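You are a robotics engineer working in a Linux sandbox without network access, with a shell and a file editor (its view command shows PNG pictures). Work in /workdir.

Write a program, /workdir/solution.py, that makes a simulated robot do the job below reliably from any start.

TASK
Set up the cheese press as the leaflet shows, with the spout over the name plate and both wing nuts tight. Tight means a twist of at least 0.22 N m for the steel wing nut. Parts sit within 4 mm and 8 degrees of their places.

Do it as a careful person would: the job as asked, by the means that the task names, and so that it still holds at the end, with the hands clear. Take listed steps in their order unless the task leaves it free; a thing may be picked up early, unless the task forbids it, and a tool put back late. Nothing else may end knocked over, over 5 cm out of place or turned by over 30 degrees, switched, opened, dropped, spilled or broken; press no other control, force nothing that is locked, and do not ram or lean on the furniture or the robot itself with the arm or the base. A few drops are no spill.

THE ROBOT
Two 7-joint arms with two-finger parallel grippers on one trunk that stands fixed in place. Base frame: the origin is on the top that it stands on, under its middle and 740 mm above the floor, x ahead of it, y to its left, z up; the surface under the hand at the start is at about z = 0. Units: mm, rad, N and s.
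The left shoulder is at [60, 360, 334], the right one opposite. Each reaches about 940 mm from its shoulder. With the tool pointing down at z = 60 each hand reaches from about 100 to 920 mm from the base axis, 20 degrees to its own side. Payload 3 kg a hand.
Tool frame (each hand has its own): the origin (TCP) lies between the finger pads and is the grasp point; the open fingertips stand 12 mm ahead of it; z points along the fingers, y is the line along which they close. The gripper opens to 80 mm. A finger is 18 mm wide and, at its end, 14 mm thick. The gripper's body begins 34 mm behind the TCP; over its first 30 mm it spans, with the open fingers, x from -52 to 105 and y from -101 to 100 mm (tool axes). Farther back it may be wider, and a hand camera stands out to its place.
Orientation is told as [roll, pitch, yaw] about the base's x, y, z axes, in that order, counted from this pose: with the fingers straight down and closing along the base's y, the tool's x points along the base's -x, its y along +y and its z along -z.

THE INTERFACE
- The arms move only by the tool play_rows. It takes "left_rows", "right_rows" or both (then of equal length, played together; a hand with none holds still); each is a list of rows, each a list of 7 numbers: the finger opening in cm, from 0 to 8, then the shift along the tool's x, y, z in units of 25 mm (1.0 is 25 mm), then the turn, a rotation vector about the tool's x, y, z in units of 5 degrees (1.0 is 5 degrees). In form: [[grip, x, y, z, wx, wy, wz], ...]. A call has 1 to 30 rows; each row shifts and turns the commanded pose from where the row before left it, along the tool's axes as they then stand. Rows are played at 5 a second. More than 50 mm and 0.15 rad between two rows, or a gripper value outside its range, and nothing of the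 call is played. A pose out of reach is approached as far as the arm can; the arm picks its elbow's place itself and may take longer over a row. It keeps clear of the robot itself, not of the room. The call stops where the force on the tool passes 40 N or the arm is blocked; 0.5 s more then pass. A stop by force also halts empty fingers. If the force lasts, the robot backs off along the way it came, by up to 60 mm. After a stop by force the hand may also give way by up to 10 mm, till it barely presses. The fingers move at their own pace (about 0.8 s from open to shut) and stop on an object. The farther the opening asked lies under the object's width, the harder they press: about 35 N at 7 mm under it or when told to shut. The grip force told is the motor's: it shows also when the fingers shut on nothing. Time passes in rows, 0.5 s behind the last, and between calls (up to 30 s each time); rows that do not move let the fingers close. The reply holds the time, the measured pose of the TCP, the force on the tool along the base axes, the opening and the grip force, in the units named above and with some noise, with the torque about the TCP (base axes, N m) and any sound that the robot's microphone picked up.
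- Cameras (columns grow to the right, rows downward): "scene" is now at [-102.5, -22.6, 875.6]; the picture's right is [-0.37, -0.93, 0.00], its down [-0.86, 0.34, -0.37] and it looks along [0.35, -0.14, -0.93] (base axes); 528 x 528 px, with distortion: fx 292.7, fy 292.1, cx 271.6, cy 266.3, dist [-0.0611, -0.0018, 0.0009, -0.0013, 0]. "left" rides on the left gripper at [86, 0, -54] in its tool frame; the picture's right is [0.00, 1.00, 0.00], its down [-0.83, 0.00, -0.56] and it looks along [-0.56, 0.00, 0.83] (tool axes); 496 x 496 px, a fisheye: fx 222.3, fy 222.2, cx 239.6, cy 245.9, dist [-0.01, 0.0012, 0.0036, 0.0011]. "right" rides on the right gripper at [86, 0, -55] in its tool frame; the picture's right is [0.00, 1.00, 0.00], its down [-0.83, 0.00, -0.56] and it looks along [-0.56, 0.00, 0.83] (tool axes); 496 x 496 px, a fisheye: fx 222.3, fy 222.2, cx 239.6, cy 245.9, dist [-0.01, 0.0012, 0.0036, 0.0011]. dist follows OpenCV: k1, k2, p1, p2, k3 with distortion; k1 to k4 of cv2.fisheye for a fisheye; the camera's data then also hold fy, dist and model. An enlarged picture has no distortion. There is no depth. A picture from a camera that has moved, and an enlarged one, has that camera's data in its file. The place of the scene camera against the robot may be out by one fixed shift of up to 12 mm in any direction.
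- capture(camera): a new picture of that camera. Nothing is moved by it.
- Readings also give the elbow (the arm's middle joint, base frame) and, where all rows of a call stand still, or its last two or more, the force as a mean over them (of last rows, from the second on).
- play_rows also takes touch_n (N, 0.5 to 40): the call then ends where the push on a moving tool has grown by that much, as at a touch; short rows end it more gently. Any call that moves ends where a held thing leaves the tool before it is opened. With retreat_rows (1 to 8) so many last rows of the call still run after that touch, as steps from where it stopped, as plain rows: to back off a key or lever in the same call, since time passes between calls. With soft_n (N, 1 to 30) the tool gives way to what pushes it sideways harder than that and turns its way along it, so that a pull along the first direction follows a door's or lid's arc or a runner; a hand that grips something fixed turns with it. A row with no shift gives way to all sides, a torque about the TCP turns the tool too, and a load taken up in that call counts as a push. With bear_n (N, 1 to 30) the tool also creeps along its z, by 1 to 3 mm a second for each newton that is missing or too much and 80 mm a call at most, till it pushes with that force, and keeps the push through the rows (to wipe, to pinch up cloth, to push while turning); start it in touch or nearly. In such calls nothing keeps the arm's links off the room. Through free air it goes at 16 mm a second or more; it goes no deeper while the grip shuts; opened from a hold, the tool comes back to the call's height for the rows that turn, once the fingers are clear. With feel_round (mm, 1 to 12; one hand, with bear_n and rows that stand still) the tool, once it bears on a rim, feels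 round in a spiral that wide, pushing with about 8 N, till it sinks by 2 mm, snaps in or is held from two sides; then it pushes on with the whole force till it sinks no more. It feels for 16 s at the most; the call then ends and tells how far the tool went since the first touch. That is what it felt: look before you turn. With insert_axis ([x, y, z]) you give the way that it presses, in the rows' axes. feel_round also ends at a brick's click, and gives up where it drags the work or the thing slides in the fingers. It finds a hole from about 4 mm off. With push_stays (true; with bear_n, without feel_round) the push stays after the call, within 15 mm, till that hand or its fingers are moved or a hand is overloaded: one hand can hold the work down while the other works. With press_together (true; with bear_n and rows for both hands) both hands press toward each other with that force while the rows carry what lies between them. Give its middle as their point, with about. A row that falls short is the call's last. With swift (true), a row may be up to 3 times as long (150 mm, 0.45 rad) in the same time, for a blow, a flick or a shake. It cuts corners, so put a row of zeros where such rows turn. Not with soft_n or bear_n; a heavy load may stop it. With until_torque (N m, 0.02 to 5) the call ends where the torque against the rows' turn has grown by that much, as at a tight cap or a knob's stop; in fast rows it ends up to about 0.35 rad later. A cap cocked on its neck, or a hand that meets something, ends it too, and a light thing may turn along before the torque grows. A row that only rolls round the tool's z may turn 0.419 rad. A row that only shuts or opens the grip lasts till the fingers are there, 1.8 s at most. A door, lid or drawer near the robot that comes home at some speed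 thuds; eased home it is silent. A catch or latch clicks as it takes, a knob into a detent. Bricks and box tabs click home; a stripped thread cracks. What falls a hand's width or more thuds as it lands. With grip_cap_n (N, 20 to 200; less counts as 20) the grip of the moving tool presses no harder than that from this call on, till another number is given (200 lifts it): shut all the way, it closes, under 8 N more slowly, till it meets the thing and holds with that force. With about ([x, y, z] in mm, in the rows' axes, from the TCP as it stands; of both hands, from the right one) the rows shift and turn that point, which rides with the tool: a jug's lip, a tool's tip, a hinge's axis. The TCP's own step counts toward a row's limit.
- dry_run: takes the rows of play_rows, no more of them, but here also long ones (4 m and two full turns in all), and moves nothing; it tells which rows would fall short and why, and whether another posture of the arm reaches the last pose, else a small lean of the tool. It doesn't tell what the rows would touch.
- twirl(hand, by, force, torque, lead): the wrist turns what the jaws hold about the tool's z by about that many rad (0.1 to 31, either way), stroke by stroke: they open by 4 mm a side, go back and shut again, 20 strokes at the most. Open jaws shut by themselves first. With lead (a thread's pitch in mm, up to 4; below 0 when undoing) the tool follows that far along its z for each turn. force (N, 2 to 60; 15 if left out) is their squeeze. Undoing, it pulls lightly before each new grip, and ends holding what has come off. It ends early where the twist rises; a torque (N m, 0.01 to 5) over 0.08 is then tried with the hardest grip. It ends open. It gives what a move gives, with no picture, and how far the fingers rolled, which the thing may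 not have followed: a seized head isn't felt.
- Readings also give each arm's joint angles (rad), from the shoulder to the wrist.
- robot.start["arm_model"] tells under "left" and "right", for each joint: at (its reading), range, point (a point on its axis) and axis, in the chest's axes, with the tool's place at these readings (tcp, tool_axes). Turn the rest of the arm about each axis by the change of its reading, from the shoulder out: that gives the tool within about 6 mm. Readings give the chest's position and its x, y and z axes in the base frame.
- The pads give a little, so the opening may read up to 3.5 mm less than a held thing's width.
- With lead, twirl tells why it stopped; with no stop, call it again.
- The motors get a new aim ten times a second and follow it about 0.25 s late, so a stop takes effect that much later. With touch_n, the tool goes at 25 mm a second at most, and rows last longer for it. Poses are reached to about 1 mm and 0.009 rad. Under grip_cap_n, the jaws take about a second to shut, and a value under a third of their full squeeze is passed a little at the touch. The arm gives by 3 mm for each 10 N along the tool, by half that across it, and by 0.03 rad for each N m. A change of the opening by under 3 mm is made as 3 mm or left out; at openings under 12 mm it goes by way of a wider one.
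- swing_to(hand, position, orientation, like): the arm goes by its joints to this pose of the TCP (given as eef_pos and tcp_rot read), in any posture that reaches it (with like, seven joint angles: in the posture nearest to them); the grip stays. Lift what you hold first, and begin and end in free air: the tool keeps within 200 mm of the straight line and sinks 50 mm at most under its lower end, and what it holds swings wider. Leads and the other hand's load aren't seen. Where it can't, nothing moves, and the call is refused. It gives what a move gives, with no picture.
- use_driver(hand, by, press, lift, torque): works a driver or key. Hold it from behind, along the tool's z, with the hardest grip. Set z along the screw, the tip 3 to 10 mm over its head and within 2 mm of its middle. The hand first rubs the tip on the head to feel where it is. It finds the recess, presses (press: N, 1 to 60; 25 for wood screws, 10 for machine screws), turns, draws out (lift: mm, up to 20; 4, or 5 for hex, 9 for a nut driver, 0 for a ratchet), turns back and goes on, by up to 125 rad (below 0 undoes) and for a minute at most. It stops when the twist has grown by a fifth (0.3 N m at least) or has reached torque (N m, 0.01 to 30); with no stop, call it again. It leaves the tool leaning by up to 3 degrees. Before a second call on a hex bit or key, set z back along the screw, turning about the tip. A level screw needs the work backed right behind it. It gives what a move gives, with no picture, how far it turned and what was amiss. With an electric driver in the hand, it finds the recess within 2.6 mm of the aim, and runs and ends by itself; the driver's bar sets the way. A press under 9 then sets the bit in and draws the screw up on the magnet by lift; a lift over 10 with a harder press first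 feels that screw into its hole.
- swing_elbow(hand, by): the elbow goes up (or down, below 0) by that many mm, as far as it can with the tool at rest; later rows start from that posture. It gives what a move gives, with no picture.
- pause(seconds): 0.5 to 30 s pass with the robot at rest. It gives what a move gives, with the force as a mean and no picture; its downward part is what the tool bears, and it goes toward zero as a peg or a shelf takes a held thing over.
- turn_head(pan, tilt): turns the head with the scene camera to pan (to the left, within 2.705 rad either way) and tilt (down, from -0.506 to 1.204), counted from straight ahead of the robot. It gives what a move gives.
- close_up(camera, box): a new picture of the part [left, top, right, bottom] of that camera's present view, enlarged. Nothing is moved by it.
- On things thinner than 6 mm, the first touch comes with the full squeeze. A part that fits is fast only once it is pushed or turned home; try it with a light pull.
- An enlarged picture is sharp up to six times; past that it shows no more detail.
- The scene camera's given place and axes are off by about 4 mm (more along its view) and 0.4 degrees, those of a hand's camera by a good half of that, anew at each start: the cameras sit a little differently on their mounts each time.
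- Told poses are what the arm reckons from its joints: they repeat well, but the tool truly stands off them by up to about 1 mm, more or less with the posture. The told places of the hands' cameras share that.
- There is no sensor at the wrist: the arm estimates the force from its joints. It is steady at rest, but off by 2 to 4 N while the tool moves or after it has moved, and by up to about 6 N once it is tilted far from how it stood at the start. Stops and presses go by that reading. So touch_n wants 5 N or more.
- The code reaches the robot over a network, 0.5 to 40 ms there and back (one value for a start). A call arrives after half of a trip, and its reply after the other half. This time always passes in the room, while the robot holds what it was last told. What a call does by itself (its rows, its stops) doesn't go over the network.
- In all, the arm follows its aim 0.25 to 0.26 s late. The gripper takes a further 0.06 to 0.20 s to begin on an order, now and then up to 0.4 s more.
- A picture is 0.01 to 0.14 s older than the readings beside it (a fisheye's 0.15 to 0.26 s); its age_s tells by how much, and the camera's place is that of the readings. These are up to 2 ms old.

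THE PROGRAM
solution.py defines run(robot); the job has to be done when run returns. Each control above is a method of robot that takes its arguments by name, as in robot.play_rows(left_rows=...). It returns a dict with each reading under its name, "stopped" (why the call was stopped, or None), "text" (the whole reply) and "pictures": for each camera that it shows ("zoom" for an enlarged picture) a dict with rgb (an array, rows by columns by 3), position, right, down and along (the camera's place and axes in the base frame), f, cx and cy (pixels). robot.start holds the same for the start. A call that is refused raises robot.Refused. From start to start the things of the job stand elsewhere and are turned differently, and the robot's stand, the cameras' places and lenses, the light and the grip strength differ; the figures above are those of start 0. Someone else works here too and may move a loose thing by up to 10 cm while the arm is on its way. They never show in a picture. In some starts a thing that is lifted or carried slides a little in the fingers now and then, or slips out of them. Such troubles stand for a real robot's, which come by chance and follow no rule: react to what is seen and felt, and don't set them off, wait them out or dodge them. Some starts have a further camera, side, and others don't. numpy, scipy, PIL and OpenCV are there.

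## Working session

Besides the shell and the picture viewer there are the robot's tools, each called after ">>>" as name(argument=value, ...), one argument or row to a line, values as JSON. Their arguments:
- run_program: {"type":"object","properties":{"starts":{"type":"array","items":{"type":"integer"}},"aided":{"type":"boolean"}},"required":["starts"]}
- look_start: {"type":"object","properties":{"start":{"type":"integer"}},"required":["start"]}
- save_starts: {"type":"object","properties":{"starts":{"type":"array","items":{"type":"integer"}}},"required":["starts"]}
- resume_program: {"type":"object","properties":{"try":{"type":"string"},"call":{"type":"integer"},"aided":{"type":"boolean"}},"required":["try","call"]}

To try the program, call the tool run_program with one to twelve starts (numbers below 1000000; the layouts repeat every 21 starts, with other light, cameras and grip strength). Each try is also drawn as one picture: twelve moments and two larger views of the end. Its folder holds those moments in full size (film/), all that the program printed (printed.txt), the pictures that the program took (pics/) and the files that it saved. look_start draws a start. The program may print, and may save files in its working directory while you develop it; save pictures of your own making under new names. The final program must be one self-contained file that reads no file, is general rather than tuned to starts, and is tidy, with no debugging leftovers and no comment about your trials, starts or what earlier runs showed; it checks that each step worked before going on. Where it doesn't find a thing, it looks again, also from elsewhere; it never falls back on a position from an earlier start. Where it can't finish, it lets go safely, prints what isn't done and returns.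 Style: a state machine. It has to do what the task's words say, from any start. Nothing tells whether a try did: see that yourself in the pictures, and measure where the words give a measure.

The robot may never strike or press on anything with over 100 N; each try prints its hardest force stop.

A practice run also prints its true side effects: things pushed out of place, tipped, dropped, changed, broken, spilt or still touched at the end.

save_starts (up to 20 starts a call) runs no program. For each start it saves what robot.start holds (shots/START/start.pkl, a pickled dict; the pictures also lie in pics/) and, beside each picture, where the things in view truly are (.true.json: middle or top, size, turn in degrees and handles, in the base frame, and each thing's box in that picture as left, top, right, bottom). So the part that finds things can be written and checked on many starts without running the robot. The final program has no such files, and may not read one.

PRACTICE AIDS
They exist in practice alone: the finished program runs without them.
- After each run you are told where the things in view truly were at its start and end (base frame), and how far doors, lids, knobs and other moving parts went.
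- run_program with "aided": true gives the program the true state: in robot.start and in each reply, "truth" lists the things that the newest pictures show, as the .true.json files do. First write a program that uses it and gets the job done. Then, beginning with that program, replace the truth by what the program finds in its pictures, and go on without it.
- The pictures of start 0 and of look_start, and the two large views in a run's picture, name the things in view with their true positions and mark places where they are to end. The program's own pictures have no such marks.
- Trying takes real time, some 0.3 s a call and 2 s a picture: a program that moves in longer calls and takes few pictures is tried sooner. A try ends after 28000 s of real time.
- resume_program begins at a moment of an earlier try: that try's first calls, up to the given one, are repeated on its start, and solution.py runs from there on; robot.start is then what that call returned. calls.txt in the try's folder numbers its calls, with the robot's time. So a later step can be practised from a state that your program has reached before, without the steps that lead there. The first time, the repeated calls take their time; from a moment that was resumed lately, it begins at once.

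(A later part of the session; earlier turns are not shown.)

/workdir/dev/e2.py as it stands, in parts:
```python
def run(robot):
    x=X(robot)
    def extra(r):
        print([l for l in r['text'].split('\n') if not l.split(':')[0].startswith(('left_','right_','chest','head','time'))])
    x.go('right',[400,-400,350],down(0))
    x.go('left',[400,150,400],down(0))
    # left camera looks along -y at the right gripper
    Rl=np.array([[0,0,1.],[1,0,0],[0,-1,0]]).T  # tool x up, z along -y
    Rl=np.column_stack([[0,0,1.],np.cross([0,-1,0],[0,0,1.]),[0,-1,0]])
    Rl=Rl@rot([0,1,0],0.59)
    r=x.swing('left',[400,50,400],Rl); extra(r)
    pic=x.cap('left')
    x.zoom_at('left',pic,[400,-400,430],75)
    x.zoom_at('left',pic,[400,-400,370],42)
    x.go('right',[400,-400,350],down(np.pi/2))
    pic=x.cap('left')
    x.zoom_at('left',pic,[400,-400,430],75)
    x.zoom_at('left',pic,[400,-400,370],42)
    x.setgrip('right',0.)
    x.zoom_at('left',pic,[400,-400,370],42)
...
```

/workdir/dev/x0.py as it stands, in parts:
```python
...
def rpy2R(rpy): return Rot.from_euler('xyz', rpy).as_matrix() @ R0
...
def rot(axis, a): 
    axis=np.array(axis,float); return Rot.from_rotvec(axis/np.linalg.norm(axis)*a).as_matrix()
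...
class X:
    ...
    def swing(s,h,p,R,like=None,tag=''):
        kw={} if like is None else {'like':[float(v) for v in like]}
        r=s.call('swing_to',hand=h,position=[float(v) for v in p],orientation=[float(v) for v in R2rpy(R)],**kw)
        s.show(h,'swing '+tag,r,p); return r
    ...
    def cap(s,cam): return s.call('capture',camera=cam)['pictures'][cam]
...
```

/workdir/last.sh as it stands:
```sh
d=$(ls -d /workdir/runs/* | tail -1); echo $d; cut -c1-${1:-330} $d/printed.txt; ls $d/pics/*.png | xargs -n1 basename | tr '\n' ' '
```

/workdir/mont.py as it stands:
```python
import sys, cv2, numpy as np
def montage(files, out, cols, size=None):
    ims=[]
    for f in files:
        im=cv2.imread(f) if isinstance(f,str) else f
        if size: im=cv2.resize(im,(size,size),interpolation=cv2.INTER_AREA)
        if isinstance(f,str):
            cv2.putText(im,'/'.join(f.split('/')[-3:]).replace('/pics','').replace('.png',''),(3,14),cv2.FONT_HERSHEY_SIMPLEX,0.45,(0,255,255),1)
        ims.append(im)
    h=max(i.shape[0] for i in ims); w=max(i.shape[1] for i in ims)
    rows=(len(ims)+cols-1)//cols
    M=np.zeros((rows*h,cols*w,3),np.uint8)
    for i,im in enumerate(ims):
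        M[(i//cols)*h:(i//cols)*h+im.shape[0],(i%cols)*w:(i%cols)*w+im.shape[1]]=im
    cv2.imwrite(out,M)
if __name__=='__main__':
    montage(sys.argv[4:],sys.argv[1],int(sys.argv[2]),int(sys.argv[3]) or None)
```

>>> run_program(
  starts=[0],
)

```text
start 0: the program crashed; ended at 3 s after 3 calls; force stops 0; side effects: none; picture: runs/004_start0/film.png
truly, at the start (base frame, mm): press base middle [311.0, -94.0, 110.0], turned -93.0 degrees; drip tray middle [141.0, 159.0, 10.0], turned -54.0 degrees; curd hoop middle [522.0, -27.0, 38.0], turned 119.0 degrees; follower disc middle [173.0, -608.0, 18.0], turned -178.0 degrees; pusher block middle [327.0, 158.0, 26.0], turned -165.0 degrees; press beam middle [407.0, -448.0, 11.0], turned 57.0 degrees; press spring middle [288.0, -387.0, 16.0], turned 48.0 degrees; press spring middle [215.0, -255.0, 16.0], turned 158.0 degrees; steel wing nut middle [142.0, -194.0, 9.0], turned -22.0 degrees; steel wing nut middle [261.0, -504.0, 9.0], turned 119.0 degrees; cheese press leaflet middle [653.0, -365.0, 133.0], turned -91.0 degrees; canning jar middle [690.0, 280.0, 84.0], turned -76.0 degrees; canning jar middle [620.0, -730.0, 63.0], turned -104.0 degrees; canning jar middle [680.0, 400.0, 63.0], turned -90.0 degrees
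truly, at the end (base frame, mm): press base middle [311.0, -94.0, 110.0], turned -93.0 degrees; drip tray middle [141.0, 159.0, 10.0], turned -54.0 degrees; curd hoop middle [522.0, -27.0, 38.0], turned 119.0 degrees; follower disc middle [173.0, -608.0, 18.0], turned -178.0 degrees; pusher block middle [327.0, 158.0, 26.0], turned -165.0 degrees; press beam middle [407.0, -448.0, 11.0], turned 57.0 degrees; press spring middle [288.0, -387.0, 16.0], turned 48.0 degrees; press spring middle [215.0, -255.0, 16.0], turned 158.0 degrees; steel wing nut middle [142.0, -194.0, 9.0], turned -22.0 degrees; steel wing nut middle [261.0, -504.0, 9.0], turned 119.0 degrees; cheese press leaflet middle [653.0, -365.0, 133.0], turned -91.0 degrees; canning jar middle [690.0, 280.0, 84.0], turned -76.0 degrees
1  right t 1.1 real 0.9 pos [400.2, -400.6, 350.0] want [400, -400, 350] rot [-0.003, -0.004, 0.0] F [-0.3, -1.0, 2.5] T [0.04, 0.05, 0.08] gap 80.0 0.1 q [-0.237, -0.674, 0.108, 2.648, 0.07, 1.162, -0.182] stop None
2  left t 2.9 real 1.3 pos [400.0, 149.7, 400.2] want [400, 150, 400] rot [-0.002, -0.002, 0.002] F [1.2, 0.4, -0.6] T [0.14, 0.21, -0.15] gap 80.0 0.1 q [0.433, -0.503, 0.105, 2.395, 0.052, 1.244, 0.508] stop None
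Traceback (most recent call last):
  File "solution.py", line 77, in run
    r=x.swing('left',[400,50,400],Rl); extra(r)
  File "solution.py", line 44, in swing
    r=s.call('swing_to',hand=h,position=[float(v) for v in p],orientation=[float(v) for v in R2rpy(R)],**kw)
  File "solution.py", line 17, in call
    r=getattr(s.r,name)(**kw)
Refused: it found no way there; nothing moved
```

```bash
cd /workdir; sh last.sh 700; d=$(ls -d runs/* | tail -1); python3 mont.py pics/m2.png 3 0 $(ls $d/pics/*.png | grep -v /000_)
```

```text
/workdir/runs/004_start0
1  right t 1.1 real 0.9 pos [400.2, -400.6, 350.0] want [400, -400, 350] rot [-0.003, -0.004, 0.0] F [-0.3, -1.0, 2.5] T [0.04, 0.05, 0.08] gap 80.0 0.1 q [-0.237, -0.674, 0.108, 2.648, 0.07, 1.162, -0.182] stop None
2  left t 2.9 real 1.3 pos [400.0, 149.7, 400.2] want [400, 150, 400] rot [-0.002, -0.002, 0.002] F [1.2, 0.4, -0.6] T [0.14, 0.21, -0.15] gap 80.0 0.1 q [0.433, -0.503, 0.105, 2.395, 0.052, 1.244, 0.508] stop None
Traceback (most recent call last):
  File "solution.py", line 77, in run
    r=x.swing('left',[400,50,400],Rl); extra(r)
  File "solution.py", line 44, in swing
    r=s.call('swing_to',hand=h,position=[float(v) for v in p],orientation=[float(v) for v in R2rpy(R)],**kw)
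  File "solution.py", line 17, in call
    r=getattr(s.r,name)(**kw)
Refused: it found no way there; nothing moved
000_left.png 000_right.png 000_scene.png Traceback (most recent call last):
  File "/workdir/mont.py", line 17, in <module>
    montage(sys.argv[4:],sys.argv[1],int(sys.argv[2]),int(sys.argv[3]) or None)
    ~~~~~~~^^^^^^^^^^^^^^^^^^^^^^^^^^^^^^^^^^^^^^^^^^^^^^^^^^^^^^^^^^^^^^^^^^^^
  File "/workdir/mont.py", line 10, in montage
    h=max(i.shape[0] for i in ims); w=max(i.shape[1] for i in ims)
ValueError: max() iterable argument is empty
```

View /workdir/pics/m2.png

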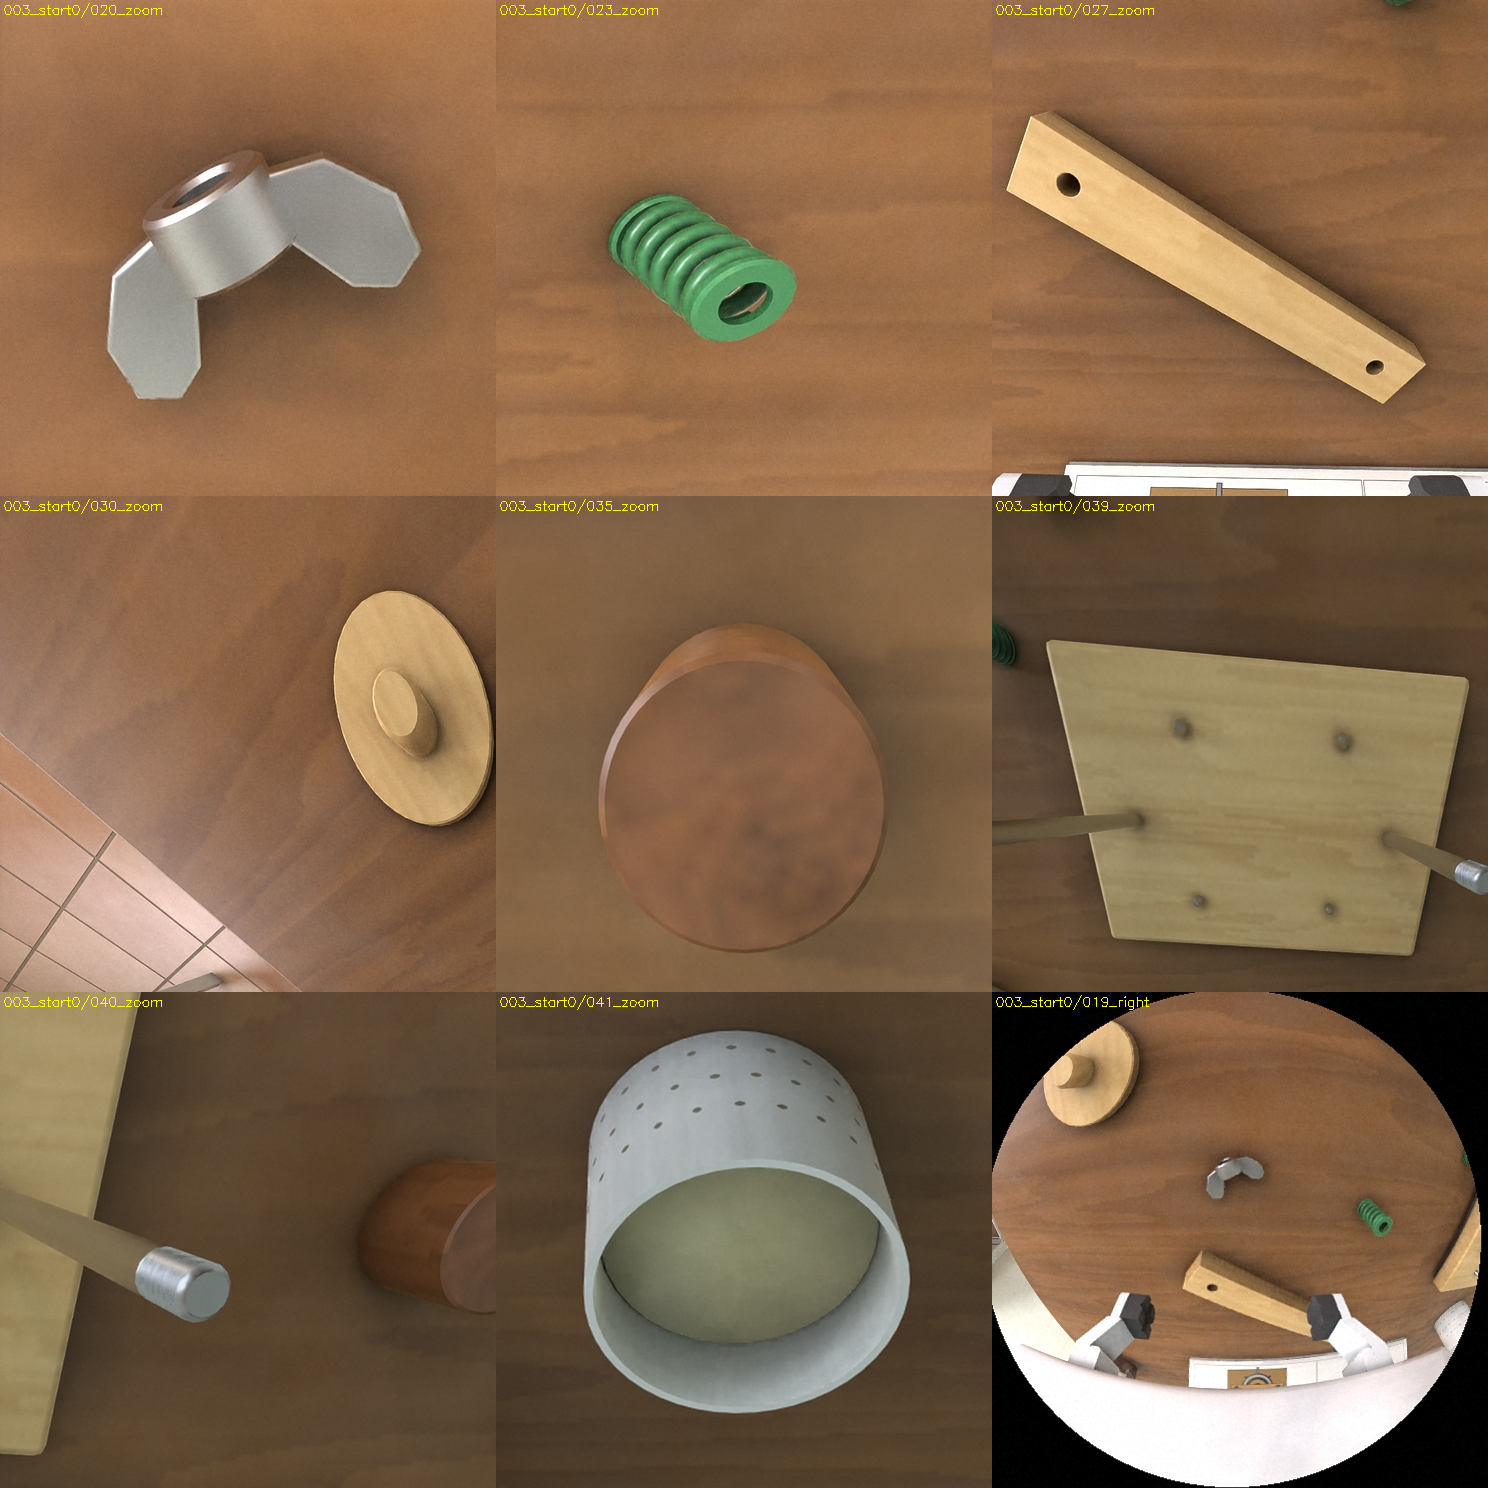

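```bash
cd /workdir; cat > dev/k1.py <<'EOF'
import pickle, numpy as np, sys
sys.path.insert(0,'dev')
from x0 import *
np.set_printoptions(precision=3,suppress=True,linewidth=160)
def zero(m,st):
    C=np.array(st['chest axes']).T; c=np.array(st['chest position'])
    P=np.array(m['point']); A=np.array(m['axis']); A/=np.linalg.norm(A,axis=1)[:,None]
    t=np.array(m['tcp']); R=np.array(m['tool_axes']).T
    for i in range(6,-1,-1):
        Q=rot(A[i],-m['at'][i]); p=P[i].copy()
        P[i+1:]=(P[i+1:]-p)@Q.T+p; A[i+1:]=A[i+1:]@Q.T; t=Q@(t-p)+p; R=Q@R
    return P,A,t,R
for s in (0,3,6,9):
    st=pickle.load(open(f'shots/{s}/start.pkl','rb'))
    for h in('left','right'):
        P,A,t,R=zero(st['arm_model'][h],st)
        if s==0: print(h,'\n',np.hstack([P,A]),t,'\n',R)
        else: print(s,h,P[0],t,R[:,0], st['chest axes'][0])
EOF
python3 dev/k1.py
```

```text
left 
 [[ 60.    360.      0.      0.      0.     -1.   ]
 [ 60.    360.      0.     -0.      1.      0.   ]
 [ 60.018 359.957 316.004  -0.      0.     -1.   ]
 [142.53  360.065 316.028  -0.      1.      0.   ]
 [ 60.054 359.978 699.967  -0.      0.     -1.   ]
 [ 60.054 359.978 699.967  -0.      1.      0.   ]
 [-27.953 359.906 806.97    0.      0.     -1.   ]] [-27.954 359.903 906.97 ] 
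 [[ 1. -0. -0.]
 [ 0.  1. -0.]
 [ 0.  0.  1.]]
right 
 [[  60.    -360.       0.       0.       0.       1.   ]
 [  60.    -360.       0.       0.       1.       0.   ]
 [  60.025 -359.983  316.053    0.       0.       1.   ]
 [ 142.551 -359.958  316.065   -0.       1.       0.   ]
 [  60.152 -360.02   700.053    0.      -0.       1.   ]
 [  60.152 -360.02   700.053    0.       1.      -0.   ]
 [ -27.853 -359.952  807.081    0.       0.       1.   ]] [ -27.849 -359.959  907.081] 
 [[ 1. -0.  0.]
 [ 0.  1.  0.]
 [-0. -0.  1.]]
3 left [ 60. 360.   0.] [-28.17  360.05  907.149] [ 1. -0.  0.] [1.0, 0.0, 0.0]
3 right [  60. -360.    0.] [ -27.974 -359.986  907.053] [ 1.  0. -0.] [1.0, 0.0, 0.0]
6 left [ 60. 360.   0.] [-27.824 359.959 907.188] [ 1. -0. -0.] [1.0, 0.0, 0.0]
6 right [  60. -360.    0.] [ -28.167 -359.969  907.033] [1. 0. 0.] [1.0, 0.0, 0.0]
9 left [ 60. 360.   0.] [-28.015 359.956 907.041] [1. 0. 0.] [1.0, 0.0004, 0.0]
9 right [  60. -360.    0.] [ -27.907 -360.014  907.005] [ 1. -0.  0.] [1.0, 0.0004, 0.0]
```

```bash
cd /workdir; cat > dev/kin0.py <<'EOF'
# Right arm at zero readings, from its shoulder; the left one is its mirror image.
J_POINT = np.array([[0,0,0],[0,0,0],[0,0,316],[82.5,0,316],[0,0,700],[0,0,700],[-88,0,807.]])
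J_AXIS = np.array([[0,0,1],[0,1,0],[0,0,1],[0,1,0],[0,0,1],[0,1,0],[0,0,1.]])
TCP0 = np.array([-88,0,907.])
QLO = np.array([-2.862,-1.727,-2.862,0.105,-2.862,-0.575,-3.647]); QHI=np.array([2.862,1.727,2.862,3.036,2.862,3.124,2.076])
class Kin:
    def __init__(s,side):
        s.m=np.array([1,1 if side=='right' else -1,1.])
        s.sh=np.array([60,-360,334.])*s.m
        s.P=J_POINT*s.m+s.sh; s.A=-J_AXIS*s.m if side=='left' else J_AXIS
        s.t=TCP0*s.m+s.sh
    def frames(s,q):
        q=np.atleast_2d(q); n=len(q)
        R=np.tile(np.eye(3),(n,1,1)); t=np.zeros((n,3)); Rs=[];ts=[]
        for i in range(7):
            a=s.A[i]; K=np.array([[0,-a[2],a[1]],[a[2],0,-a[0]],[-a[1],a[0],0]])
            Q=np.eye(3)+np.sin(q[:,i])[:,None,None]*K+(1-np.cos(q[:,i]))[:,None,None]*(K@K)
            t=t+np.einsum('nij,nj->ni',R,s.P[i]-Q@s.P[i]); R=R@Q
            Rs.append(R); ts.append(t)
        return np.stack(Rs,1),np.stack(ts,1)
    def fk(s,q):
        R,t=s.frames(q); return R[:,6]@s.t+t[:,6],R[:,6]
    def jac(s,q):
        R,t=s.frames(q); p=R[:,6]@s.t+t[:,6]
        A=np.einsum('nkij,kj->nki',R,s.A); P=np.einsum('nkij,kj->nki',R,s.P)+t
        J=np.concatenate([np.cross(A,p[:,None]-P)/300,A],2).transpose(0,2,1)
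        return p,R[:,6],J
    def ik(s,q,p,R,it=40):
        q=np.atleast_2d(q).copy()
        for _ in range(it):
            pc,Rc,J=s.jac(q)
            e=np.hstack([(p-pc)/300,Rot.from_matrix(R@Rc.transpose(0,2,1)).as_rotvec()])
            dq=(J.transpose(0,2,1)@np.linalg.solve(J@J.transpose(0,2,1)+1e-3*np.eye(6),e[...,None]))[...,0]
            dq/=np.maximum(1,np.abs(dq).max(1,keepdims=True)/0.4)
            q=np.clip(q+dq,QLO,QHI)
        return q,np.linalg.norm(e,axis=1)
    def track(s,q,p,R,n=20):
        p0,Ra=s.fk(q); p0=p0[0];Ra=Ra[0]; rv=Rot.from_matrix(Ra.T@R).as_rotvec()
        for u in np.linspace(0,1,n+1)[1:]:
            q,e=s.ik(q,p0+(p-p0)*u,Ra@Rot.from_rotvec(rv*u).as_matrix(),3)
        return q[0],e[0]
EOF
cat > dev/k2.py <<'EOF'
import re,ast,sys
exec(open('dev/x0.py').read()); exec(open('dev/kin0.py').read())
np.set_printoptions(precision=3,suppress=True,linewidth=160)
K={h:Kin(h) for h in('left','right')}
if __name__=='__main__':
  prev={'left':[0.4, 0.11, 0.061, 1.901, -0.007, 1.131, 0.464],'right':[-0.326, -0.344, 0.016, 2.527, 0.005, 0.958, -0.316]}
  for l in open(sys.argv[1]):
    m=re.search(r'(left|right) t .* pos (\[.*?\]) .* rot (\[.*?\]) .* q (\[.*?\])',l)
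    if not m: continue
    h=m[1]; p,r,q=[np.array(ast.literal_eval(m[i])) for i in(2,3,4)]
    pf,Rf=K[h].fk(q)
    qp,e=K[h].track(np.array(prev[h]),p,rpy2R(r))
    print(l.split()[0],h,'fk err',pf[0]-p,'pred-q',qp-q,'dq',q-prev[h])
    prev[h]=q
EOF
python3 dev/k2.py runs/003_start0/printed.txt
python3 - <<'EOF'
exec(open('/workdir/dev/k2.py').read().split("if __name__")[0])
rng=np.random.default_rng(0)
for xdir in (1,-1):
  for p in ([400,50,400],[400,0,380],[500,50,400]):
    Rl=np.column_stack([[0,0,xdir],np.cross([0,-1,0],[0,0,xdir]),[0,-1,0]])@rot([0,1,0],0.59)
    q,e=K['left'].ik(rng.uniform(QLO,QHI,(200,7)),np.array(p),Rl)
    q=q[e<1e-3]; d=np.abs(q-[0.433, -0.503, 0.105, 2.395, 0.052, 1.244, 0.508]).sum(1)
    print(xdir,p,len(q),q[np.argsort(d)[:2]])
EOF
```

```text
1 right fk err [0.329 0.375 0.462] pred-q [-0.005 -0.     0.004  0.001  0.004  0.    -0.004] dq [ 0.094 -0.171  0.108  0.138  0.063  0.028  0.152]
2 right fk err [0.395 0.064 0.877] pred-q [-0.001  0.001  0.001  0.001  0.002 -0.    -0.004] dq [ 0.094 -0.188  0.021  0.244  0.117 -0.403  0.023]
5 right fk err [ 0.294 -0.151  0.306] pred-q [-0.012 -0.     0.012  0.002  0.004 -0.001 -0.003] dq [-0.267  0.3   -0.339 -0.424 -0.276  0.475 -0.395]
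18 right fk err [ 0.46  -0.106  0.237] pred-q [-0.729  0.12   0.969  0.003  0.75  -0.13  -0.496] dq [ 0.721  0.078 -0.956  0.548 -0.808 -0.678  0.587]
21 right fk err [ 0.166  0.277 -0.105] pred-q [-0.    -0.002 -0.001 -0.    -0.001  0.002  0.001] dq [ 0.     0.     0.002  0.     0.002  0.002 -0.002]
24 right fk err [-0.454  0.139 -0.302] pred-q [-0.003  0.001  0.003 -0.     0.003 -0.002 -0.002] dq [ 0.295 -0.069  0.16  -0.188  0.3    0.227  0.122]
27 right fk err [-0.065  0.059 -0.126] pred-q [ 0.004 -0.003 -0.004 -0.001 -0.005  0.003  0.003] dq [-0.306  0.008 -0.197 -0.08  -0.042  0.019  0.012]
30 left fk err [ 0.098  0.134 -0.454] pred-q [ 0.012 -0.    -0.011 -0.    -0.006  0.     0.007] dq [ 0.045 -0.602  0.054  0.75   0.072 -0.154  0.047]
31 left fk err [ 0.564 -0.004  0.24 ] pred-q [ 0.012  0.    -0.012  0.    -0.     0.002  0.001] dq [-0.03   0.42   0.039  0.143 -0.035 -0.553  0.023]
34 left fk err [-0.035  0.33  -0.333] pred-q [-0.019 -0.001  0.02  -0.001  0.01   0.002 -0.009] dq [ 0.037 -0.42  -0.048 -0.146  0.031  0.56  -0.021]
35 left fk err [-0.064  0.091  0.472] pred-q [ 0.014  0.001 -0.014 -0.    -0.    -0.     0.   ] dq [ 0.098  0.469  0.264 -0.466 -0.058 -0.005  0.407]
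1 [400, 50, 400] 80 [[ 0.264 -0.054  0.043  2.724  2.114  1.964  0.489]
 [ 0.251 -0.054  0.056  2.724  2.114  1.965  0.489]]
1 [400, 0, 380] 65 [[ 0.408  0.054  0.033  2.652  2.206  1.933  0.419]
 [ 0.629  0.055 -0.188  2.653  2.214  1.942  0.425]]
1 [500, 50, 400] 77 [[ 0.155  0.169  0.088  2.427  2.078  1.941  0.568]
 [ 0.399  0.17  -0.159  2.43   2.106  1.973  0.584]]
-1 [400, 50, 400] 82 [[ 0.348 -0.507  0.153  2.587  1.263  0.95  -1.82 ]
 [ 0.506 -0.502  0.02   2.592  1.214  0.885 -1.797]]
-1 [400, 0, 380] 82 [[ 0.504 -0.385  0.144  2.535  1.344  0.797 -1.846]
 [ 0.408 -0.391  0.228  2.534  1.366  0.829 -1.853]]
-1 [500, 50, 400] 86 [[ 0.306 -0.213  0.09   2.315  1.197  0.988 -1.865]
 [ 0.258 -0.214  0.135  2.314  1.205  0.997 -1.869]]
```

```bash
cd /workdir; python3 - <<'EOF'
s=open('dev/e2.py').read()
a=s.index("    Rl=np.array([[0,0,1.]"); b=s.index("    pic=x.cap('left')")
s=s[:a]+"""    Rl=np.column_stack([[0,0,-1.],np.cross([0,-1,0],[0,0,-1.]),[0,-1,0]])@rot([0,1,0],0.59)
    r=x.swing('left',[400,50,470],Rl,like=[0.348,-0.507,0.153,2.587,1.263,0.95,-1.82]); extra(r)
"""+s[b:]
open('dev/e2.py','w').write(s)
EOF
cat dev/x0.py dev/e2.py > solution.py
```

```text
(no output)
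```

>>> run_program(
  starts=[0],
  aided=true,
)

```text
start 0: the program ran to its end; ended at 26 s after 24 calls; force stops 0; side effects: none; picture: runs/005_start0/film.png
truly, at the start (base frame, mm): press base middle [311.0, -94.0, 110.0], turned -93.0 degrees; drip tray middle [141.0, 159.0, 10.0], turned -54.0 degrees; curd hoop middle [522.0, -27.0, 38.0], turned 119.0 degrees; follower disc middle [173.0, -608.0, 18.0], turned -178.0 degrees; pusher block middle [327.0, 158.0, 26.0], turned -165.0 degrees; press beam middle [407.0, -448.0, 11.0], turned 57.0 degrees; press spring middle [288.0, -387.0, 16.0], turned 48.0 degrees; press spring middle [215.0, -255.0, 16.0], turned 158.0 degrees; steel wing nut middle [142.0, -194.0, 9.0], turned -22.0 degrees; steel wing nut middle [261.0, -504.0, 9.0], turned 119.0 degrees; cheese press leaflet middle [653.0, -365.0, 133.0], turned -91.0 degrees; canning jar middle [690.0, 280.0, 84.0], turned -76.0 degrees; canning jar middle [620.0, -730.0, 63.0], turned -104.0 degrees; canning jar middle [680.0, 400.0, 63.0], turned -90.0 degrees
truly, at the end (base frame, mm): press base middle [311.0, -94.0, 110.0], turned -93.0 degrees; drip tray middle [141.0, 159.0, 10.0], turned -54.0 degrees; curd hoop middle [522.0, -27.0, 38.0], turned 119.0 degrees; follower disc middle [173.0, -608.0, 18.0], turned -178.0 degrees; pusher block middle [327.0, 158.0, 26.0], turned -165.0 degrees; press beam middle [407.0, -448.0, 11.0], turned 57.0 degrees; press spring middle [288.0, -387.0, 16.0], turned 48.0 degrees; press spring middle [215.0, -255.0, 16.0], turned 158.0 degrees; steel wing nut middle [142.0, -194.0, 9.0], turned -22.0 degrees; steel wing nut middle [261.0, -504.0, 9.0], turned 119.0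 degrees; cheese press leaflet middle [653.0, -365.0, 133.0], turned -91.0 degrees; canning jar middle [620.0, -730.0, 63.0], turned -104.0 degrees
oop', 'centre': [522.0, -27.0, 38.0], 'size': [92.0, 92.0, 75.0], 'yaw': 119.0, 'tilt': 0, 'foot_top_z': [0.0, 75.0]}, {'name': 'follower disc', 'centre': [173.0, -608.0, 18.0], 'size': [83.0, 83.0, 35.0], 'yaw': -178.0, 'tilt': 0, 'foot_top_z': [0.0, 35.0]}, {'name': 'pusher block', 'centre': [327.0, 158.0, 26.0], 'size': [42.0, 42.0, 52.0], 'yaw': -165.0, 'tilt': 0, 'foot_top_z': [0.0, 52.0]}, {'name': 'press beam', 'centre': [407.0, -448.0, 11.0], 'size': [220.0, 34.0, 22.0], 'yaw': 57.0, 'tilt': 0, 'foot_top_z': [0.0, 22.0]}, {'name': 'press spring', 'centre': [288.0, -387.0, 16.0], 'size': [18.0, 18.0, 32.0], 'yaw': 48.0, 'tilt': 0, 'foot_top_z': [0.0, 32.0]}, {'name': 'press spring', 'centre': [215.0, -255.0, 16.0], 'size': [18.0, 18.0, 32.0], 'yaw': 158.0, 'tilt': 0, 'foot_top_z': [0.0, 32.0]}, {'name': 'steel wing nut', 'centre': [142.0, -194.0, 9.0], 'size': [42.0, 17.0, 23.0], 'yaw': -22.0, 'tilt': 90, 'foot_top_z': [0.0, 17.0]}, {'name': 'steel wing nut', 'centre': [261.0, -504.0, 9.0], 'size': [42.0, 17.0, 23.0], 'yaw': 119.0, 'tilt': 90, 'foot_top_z': [0.0, 17.0]}, {'name': 'cheese press leaflet', 'centre': [653.0, -365.0, 133.0], 'size': [420.0, 193.0, 265.0], 'yaw': -91.0, 'tilt': 0, 'foot_top_z': [0.0, 265.0]}], 'pictures': {}}
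20 elbow right t 18.4 real 1.1 pos [399.4, -399.8, 350.6] want None rot [0.004, 0.004, -1.567] F [-2.1, -0.8, 0.6] T [0.11, -0.05, 0.17] gap 0.0 25.9 q [-1.054, -0.963, 0.766, 2.604, 0.623, 1.382, 0.883] stop None
[]
21  right t 21.4 real 2.3 pos [500.2, -299.8, 349.0] want [500, -300, 350] rot [-0.004, -0.004, 0.004] F [-0.6, 1.7, 2.2] T [-0.32, 0.01, 0.1] gap 0.0 25.2 q [-0.812, -0.511, 0.852, 2.358, 0.41, 1.166, -0.199] stop None
["right joints allow a turn about the tool's z of: [2.793, -3.665]"]
22  right t 23.3 real 1.5 pos [398.4, -501.0, 250.6] want [400, -500, 250] rot [0.004, 0.004, -0.004] F [-1.1, 2.0, 2.1] T [-0.13, -0.06, 0.03] gap 0.0 24.7 q [-0.953, -0.517, 0.579, 2.737, 0.358, 0.887, -0.665] stop None
["right joints allow a turn about the tool's z of: [3.316, -4.014]"]
23  right t 25.7 real 2.3 pos [275.2, -500.3, 100.4] want [230, -500, 50] rot [0.002, 0.005, -0.005] F [-0.8, -1.6, 3.3] T [0.13, -0.06, 0.06] gap 0.0 25.1 q [-1.585, -1.234, 1.611, 3.028, 1.566, 1.234, -1.459] stop None
['right hand out of reach, approached as far as the arm can: row 6 (row 6: joint 4 at its end (1 is at the shoulder); short by 30.0 mm and 0.0 rad)', "right joints allow a turn about the tool's z of: [3.491, -2.094]"]
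```

```bash
cd /workdir; sh last.sh 500; d=$(ls -d runs/* | tail -1); python3 mont.py pics/m2.png 3 0 $(ls $d/pics/*.png | grep -v /000_)
```

```text
/workdir/runs/005_start0
1  right t 1.1 real 1.1 pos [400.2, -400.6, 350.0] want [400, -400, 350] rot [-0.003, -0.004, 0.0] F [-0.3, -1.0, 2.5] T [0.04, 0.05, 0.08] gap 80.0 0.1 q [-0.237, -0.674, 0.108, 2.648, 0.07, 1.162, -0.182] stop None
2  left t 2.9 real 1.4 pos [399.1, 150.4, 400.0] want [400, 150, 400] rot [-0.002, -0.004, 0.002] F [0.9, 0.5, -0.5] T [0.14, 0.13, -0.18] gap 80.0 0.1 q [0.433, -0.508, 0.103, 2.398, 0.052, 1.246, 0.508] stop None
3 swing  left t 6.5 real 3.1 pos [400.2, 49.9, 470.0] want [400, 50, 470] rot [-0.005, -0.981, -1.565] F [-1.6, 3.5, -1.3] T [-0.75, -0.06, -0.1] gap 80.0 0.1 q [0.248, -0.578, 0.201, 2.482, 1.187, 1.075, -1.663] stop None
[]
7  right t 9.5 real 2.3 pos [400.2, -400.5, 350.0] want [400, -400, 350] rot [0.002, -0.003, 1.574] F [-1.7, -1.4, 2.2] T [0.29, -0.11, 0.0] gap 80.0 0.1 q [0.122, -0.681, -0.215, 2.641, -0.143, 1.176, -1.566] stop None
11 grip right t 11.1 real 1.2 pos [400.2, -400.6, 350.0] want None rot [0.002, -0.004, 1.569] F [-0.7, -0.1, 2.3] T [0.08, -0.04, 0.14] gap 0.0 25.4 q [0.12, -0.681, -0.215, 2.641, -0.141, 1.176, -1.56] stop None
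15  right t 16.2 real 4.0 pos [400.3, -400.5, 349.9] want [400, -400, 350] rot [-0.002, -0.002, -1.574] F [-1.1, -0.1, 3.2] T [0.02, 0.04, 0.09] gap 0.0 25.4 q [-0.585, -0.728, 0.41, 2.635, 0.286, 1.206, 1.199] stop None
16  right t 17.0 real 0.8 pos [400.1, -400.4, 350.1] want [400, -400, 350] rot [0.0, -0.002, -1.569] F [-1.0, -0.6, 2.6] T [0.12, -0.03, 0.1] gap 0.0 25.8 q [-0.583, -0.728, 0.408, 2.635, 0.284, 1.206, 1.196] stop None
{'stopped': None, 'text': 'every row is in reach', 'every row is in reach': '', 'truth': [{'name': 'press base', 'centre': [311.0, -94.0, 110.0], 'size': [250.0, 170.0, 220.0], 'yaw': -93.0, 'tilt': 0, 'foot_top_z': [0.0, 220.0]}, {'name': 'drip tray', 'centre': [141.0, 159.0, 10.0], 'size': [132.0, 160.0, 20.0], 'yaw': -54.0, 'tilt': 0, 'foot_top_z': [0.0, 20.0]}, {'name': 'curd hoop', 'centre': [522.0, -27.0, 38.0], 'size': [92.0, 92.0, 75.0], 'yaw': 119.0, 'tilt': 0, 'foot_top_z': [0.0, 75.0]
{'stopped': None, 'text': "right hand would fall short: row 1 (row 1: the arm would meet the robot's body; short by 224.0 mm and 0.0 rad; no clear posture reaches the last pose from here)", 'right hand would fall short': "row 1 (row 1: the arm would meet the robot's body; short by 224.0 mm and 0.0 rad; no clear posture reaches the last pose from here)", 'truth': [{'name': 'press base', 'centre': [311.0, -94.0, 110.0], 'size': [250.0, 170.0, 220.0], 'yaw': -93.0, 'tilt': 0, 'foot_top_z': [0.0, 22
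20 elbow right t 18.4 real 1.1 pos [399.4, -399.8, 350.6] want None rot [0.004, 0.004, -1.567] F [-2.1, -0.8, 0.6] T [0.11, -0.05, 0.17] gap 0.0 25.9 q [-1.054, -0.963, 0.766, 2.604, 0.623, 1.382, 0.883] stop None
[]
21  right t 21.4 real 2.3 pos [500.2, -299.8, 349.0] want [500, -300, 350] rot [-0.004, -0.004, 0.004] F [-0.6, 1.7, 2.2] T [-0.32, 0.01, 0.1] gap 0.0 25.2 q [-0.812, -0.511, 0.852, 2.358, 0.41, 1.166, -0.199] stop None
["right joints allow a turn about the tool's z of: [2.793, -3.665]"]
22  right t 23.3 real 1.5 pos [398.4, -501.0, 250.6] want [400, -500, 250] rot [0.004, 0.004, -0.004] F [-1.1, 2.0, 2.1] T [-0.13, -0.06, 0.03] gap 0.0 24.7 q [-0.953, -0.517, 0.579, 2.737, 0.358, 0.887, -0.665] stop None
["right joints allow a turn about the tool's z of: [3.316, -4.014]"]
23  right t 25.7 real 2.3 pos [275.2, -500.3, 100.4] want [230, -500, 50] rot [0.002, 0.005, -0.005] F [-0.8, -1.6, 3.3] T [0.13, -0.06, 0.06] gap 0.0 25.1 q [-1.585, -1.234, 1.611, 3.028, 1.566, 1.234, -1.459] stop None
['right hand out of reach, approached as far as the arm can: row 6 (row 6: joint 4 at its end (1 is at the shoulder); short by 30.0 mm and 0.0 rad)', "right joints allow a turn about the tool's z of: [3.491, -2.094]"]
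000_left.png 000_right.png 000_scene.png 005_left.png 006_zoom.png 007_zoom.png 009_left.png 010_zoom.png 011_zoom.png 013_zoom.png 014_right.png 015_scene.png 019_zoom.png 027_scene.png 
```

View /workdir/pics/m2.png

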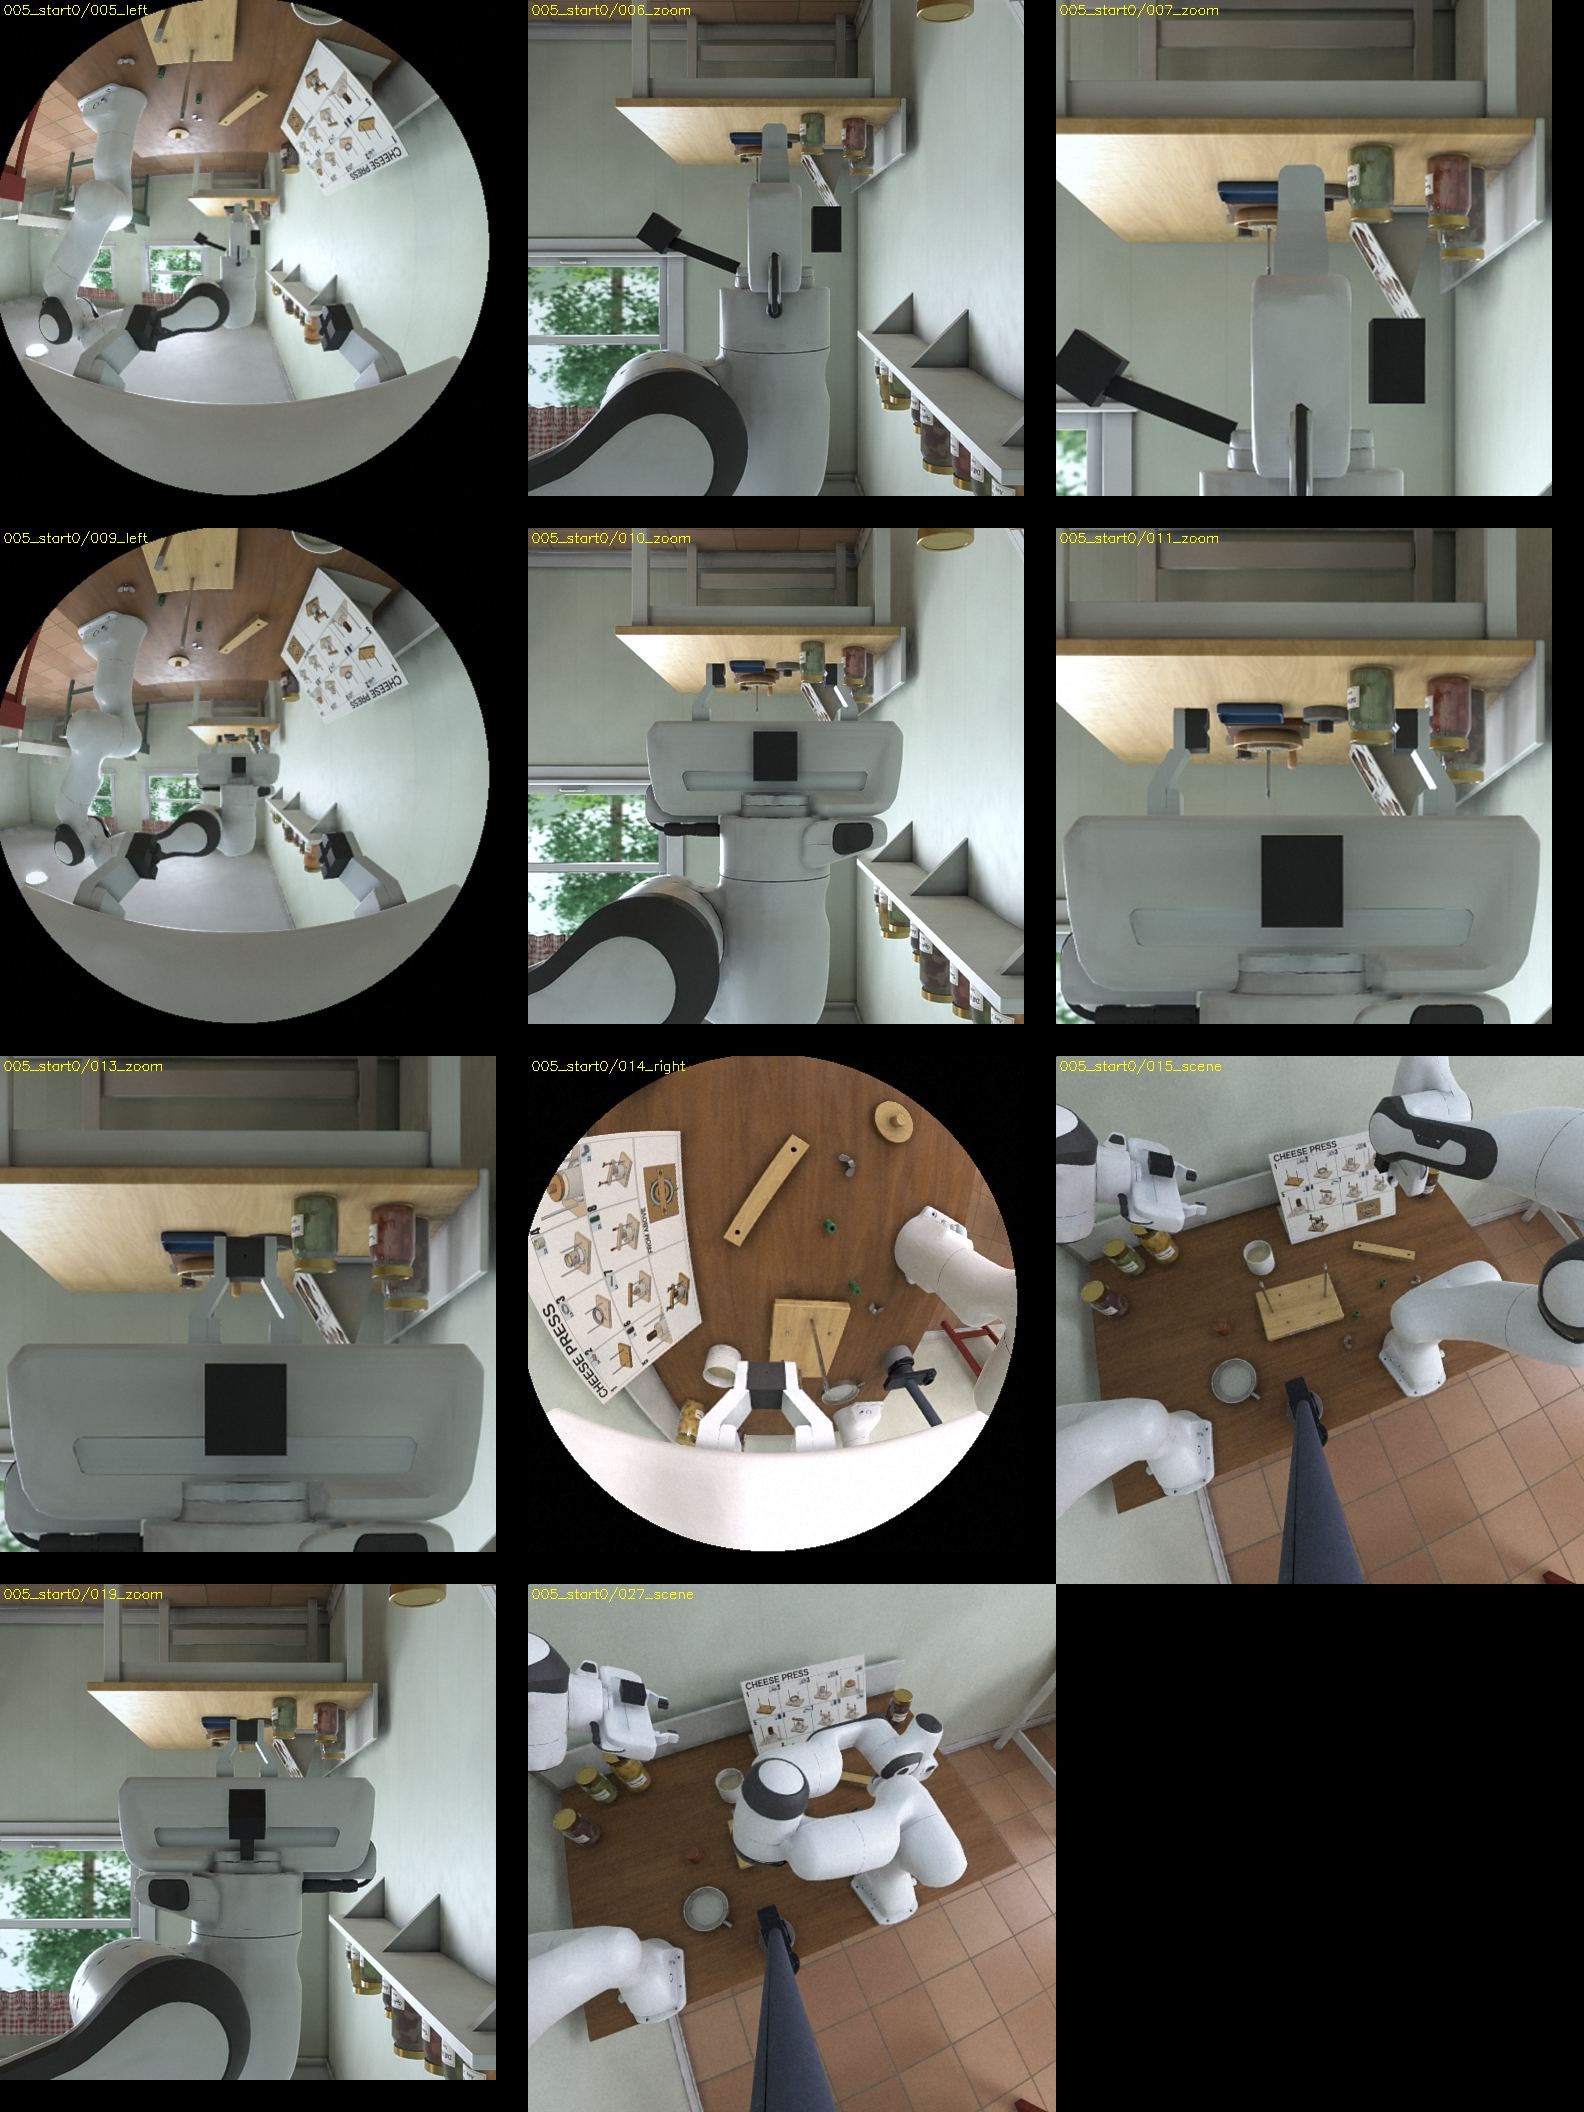

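```bash
cd /workdir; cat > dev/pv.py <<'EOF'
import json, cv2, numpy as np, sys
sys.path.insert(0,'/workdir'); sys.path.insert(0,'/workdir/dev')
from mont import montage
from x0 import rpy2R, down, rot
np.set_printoptions(precision=2,suppress=True,linewidth=160)
def load(f):
    p=json.load(open(f.replace('.png','.json'))); p['rgb']=cv2.imread(f)[...,::-1].copy()
    for k in('position','right','down','along'): p[k]=np.array(p[k])
    return p
def proj(pic,P):
    d=P-pic['position']
    x,y,z=d@pic['right'],d@pic['down'],d@pic['along']
    k=pic.get('dist')
    if pic.get('model')=='fisheye':
        r=np.hypot(x,y)+1e-9; th=np.arctan2(r,z); td=th*(1+k[0]*th**2+k[1]*th**4+k[2]*th**6+k[3]*th**8)
        a,b=x/r*td,y/r*td
    else:
        a,b=x/z,y/z
        if k is not None:
            r2=a*a+b*b; g=1+k[0]*r2+k[1]*r2*r2+k[4]*r2**3
            a,b=a*g+2*k[2]*a*b+k[3]*(r2+2*a*a), b*g+k[2]*(r2+2*b*b)+2*k[3]*a*b
    return np.stack([pic['cx']+pic['f']*a, pic['cy']+pic.get('fy',pic['f'])*b],-1)
def back(pic,u,v,z):
    d=pic['along']+pic['right']*(u-pic['cx'])/pic['f']+pic['down']*(v-pic['cy'])/pic['f']
    return pic['position']+d*(z-pic['position'][2])/d[2]
def rect(pic,o,eu,ev,ur,vr,s,grid=10):
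    U,V=np.meshgrid(np.arange(ur[0],ur[1],1/s),np.arange(vr[0],vr[1],1/s))
    P=np.array(o)+U[...,None]*np.array(eu)+V[...,None]*np.array(ev)
    uv=proj(pic,P).astype(np.float32)
    im=cv2.remap(pic['rgb'][...,::-1],uv[...,0],uv[...,1],cv2.INTER_CUBIC)
    ov=im.copy()
    for u in range(int(np.ceil(ur[0]/grid))*grid,int(ur[1]),grid):
        x=int(round((u-ur[0])*s)); cv2.line(ov,(x,0),(x,im.shape[0]),(0,0,255) if u==0 else (255,255,0),1)
    for v in range(int(np.ceil(vr[0]/grid))*grid,int(vr[1]),grid):
        y=int(round((v-vr[0])*s)); cv2.line(ov,(0,y),(im.shape[1],y),(0,0,255) if v==0 else (255,255,0),1)
    return cv2.addWeighted(im,0.7,ov,0.3,0)
EOF
python3 - <<'EOF'
exec(open('/workdir/dev/pv.py').read())
d='runs/005_start0/pics/'
a=rect(load(d+'006_zoom.png'),[400.2,-400.6,350],[1,0,0],[0,0,1],(-120,80),(-20,200),2.3,20)
b=rect(load(d+'010_zoom.png'),[400.2,-400.6,350],[1,0,0],[0,0,1],(-110,110),(-20,200),2.3,20)
c=rect(load(d+'013_zoom.png'),[400.2,-400.6+9,350],[1,0,0],[0,0,1],(-35,35),(-20,50),7.2,5)
montage([a,b,c],'pics/m1.png',3)
d='runs/003_start0/pics/'
p=load(d+'027_zoom.png')
h1,h2=back(p,1068-992,184,22),back(p,1375-992,367,22); print('beam holes',h1,h2,np.linalg.norm(h1-h2),(h1+h2)/2)
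e=(h2-h1)/np.linalg.norm(h2-h1)
a=rect(p,h1,e,np.cross(e,[0,0,1]),(-25,25),(-25,25),10,5)
p=load(d+'020_zoom.png'); y=np.radians(119)
b=rect(p,[261,-504,8.5],[np.cos(y),np.sin(y),0],[np.sin(y),-np.cos(y),0],(-25,25),(-25,25),10,5)
p=load(d+'023_zoom.png')
c=rect(p,[288,-387,32],[0,1,0],[1,0,0],(-25,25),(-25,25),10,5)
p=load('runs/002_start0/pics/003_zoom.png'); y=np.radians(-93)
e=rect(p,[311,-94,20],[np.cos(y),np.sin(y),0],[np.sin(y),-np.cos(y),0],(-130,130),(-130,130),1.92,10)
p=load('runs/002_start0/pics/004_zoom.png'); y=np.radians(-54)
f=rect(p,[141,159,20],[np.cos(y),np.sin(y),0],[np.sin(y),-np.cos(y),0],(-100,100),(-100,100),2.5,10)
p=load(d+'041_zoom.png')
g=rect(p,[522,-27,75],[0,1,0],[1,0,0],(-50,50),(-50,50),5,10)
montage([a,b,c,e,f,g],'pics/m2.png',3)
EOF
```

```text
beam holes [ 358.45 -521.25   22.  ] [ 453.84 -375.4    22.  ] 174.27714471005515 [ 406.14 -448.33   22.  ]
```

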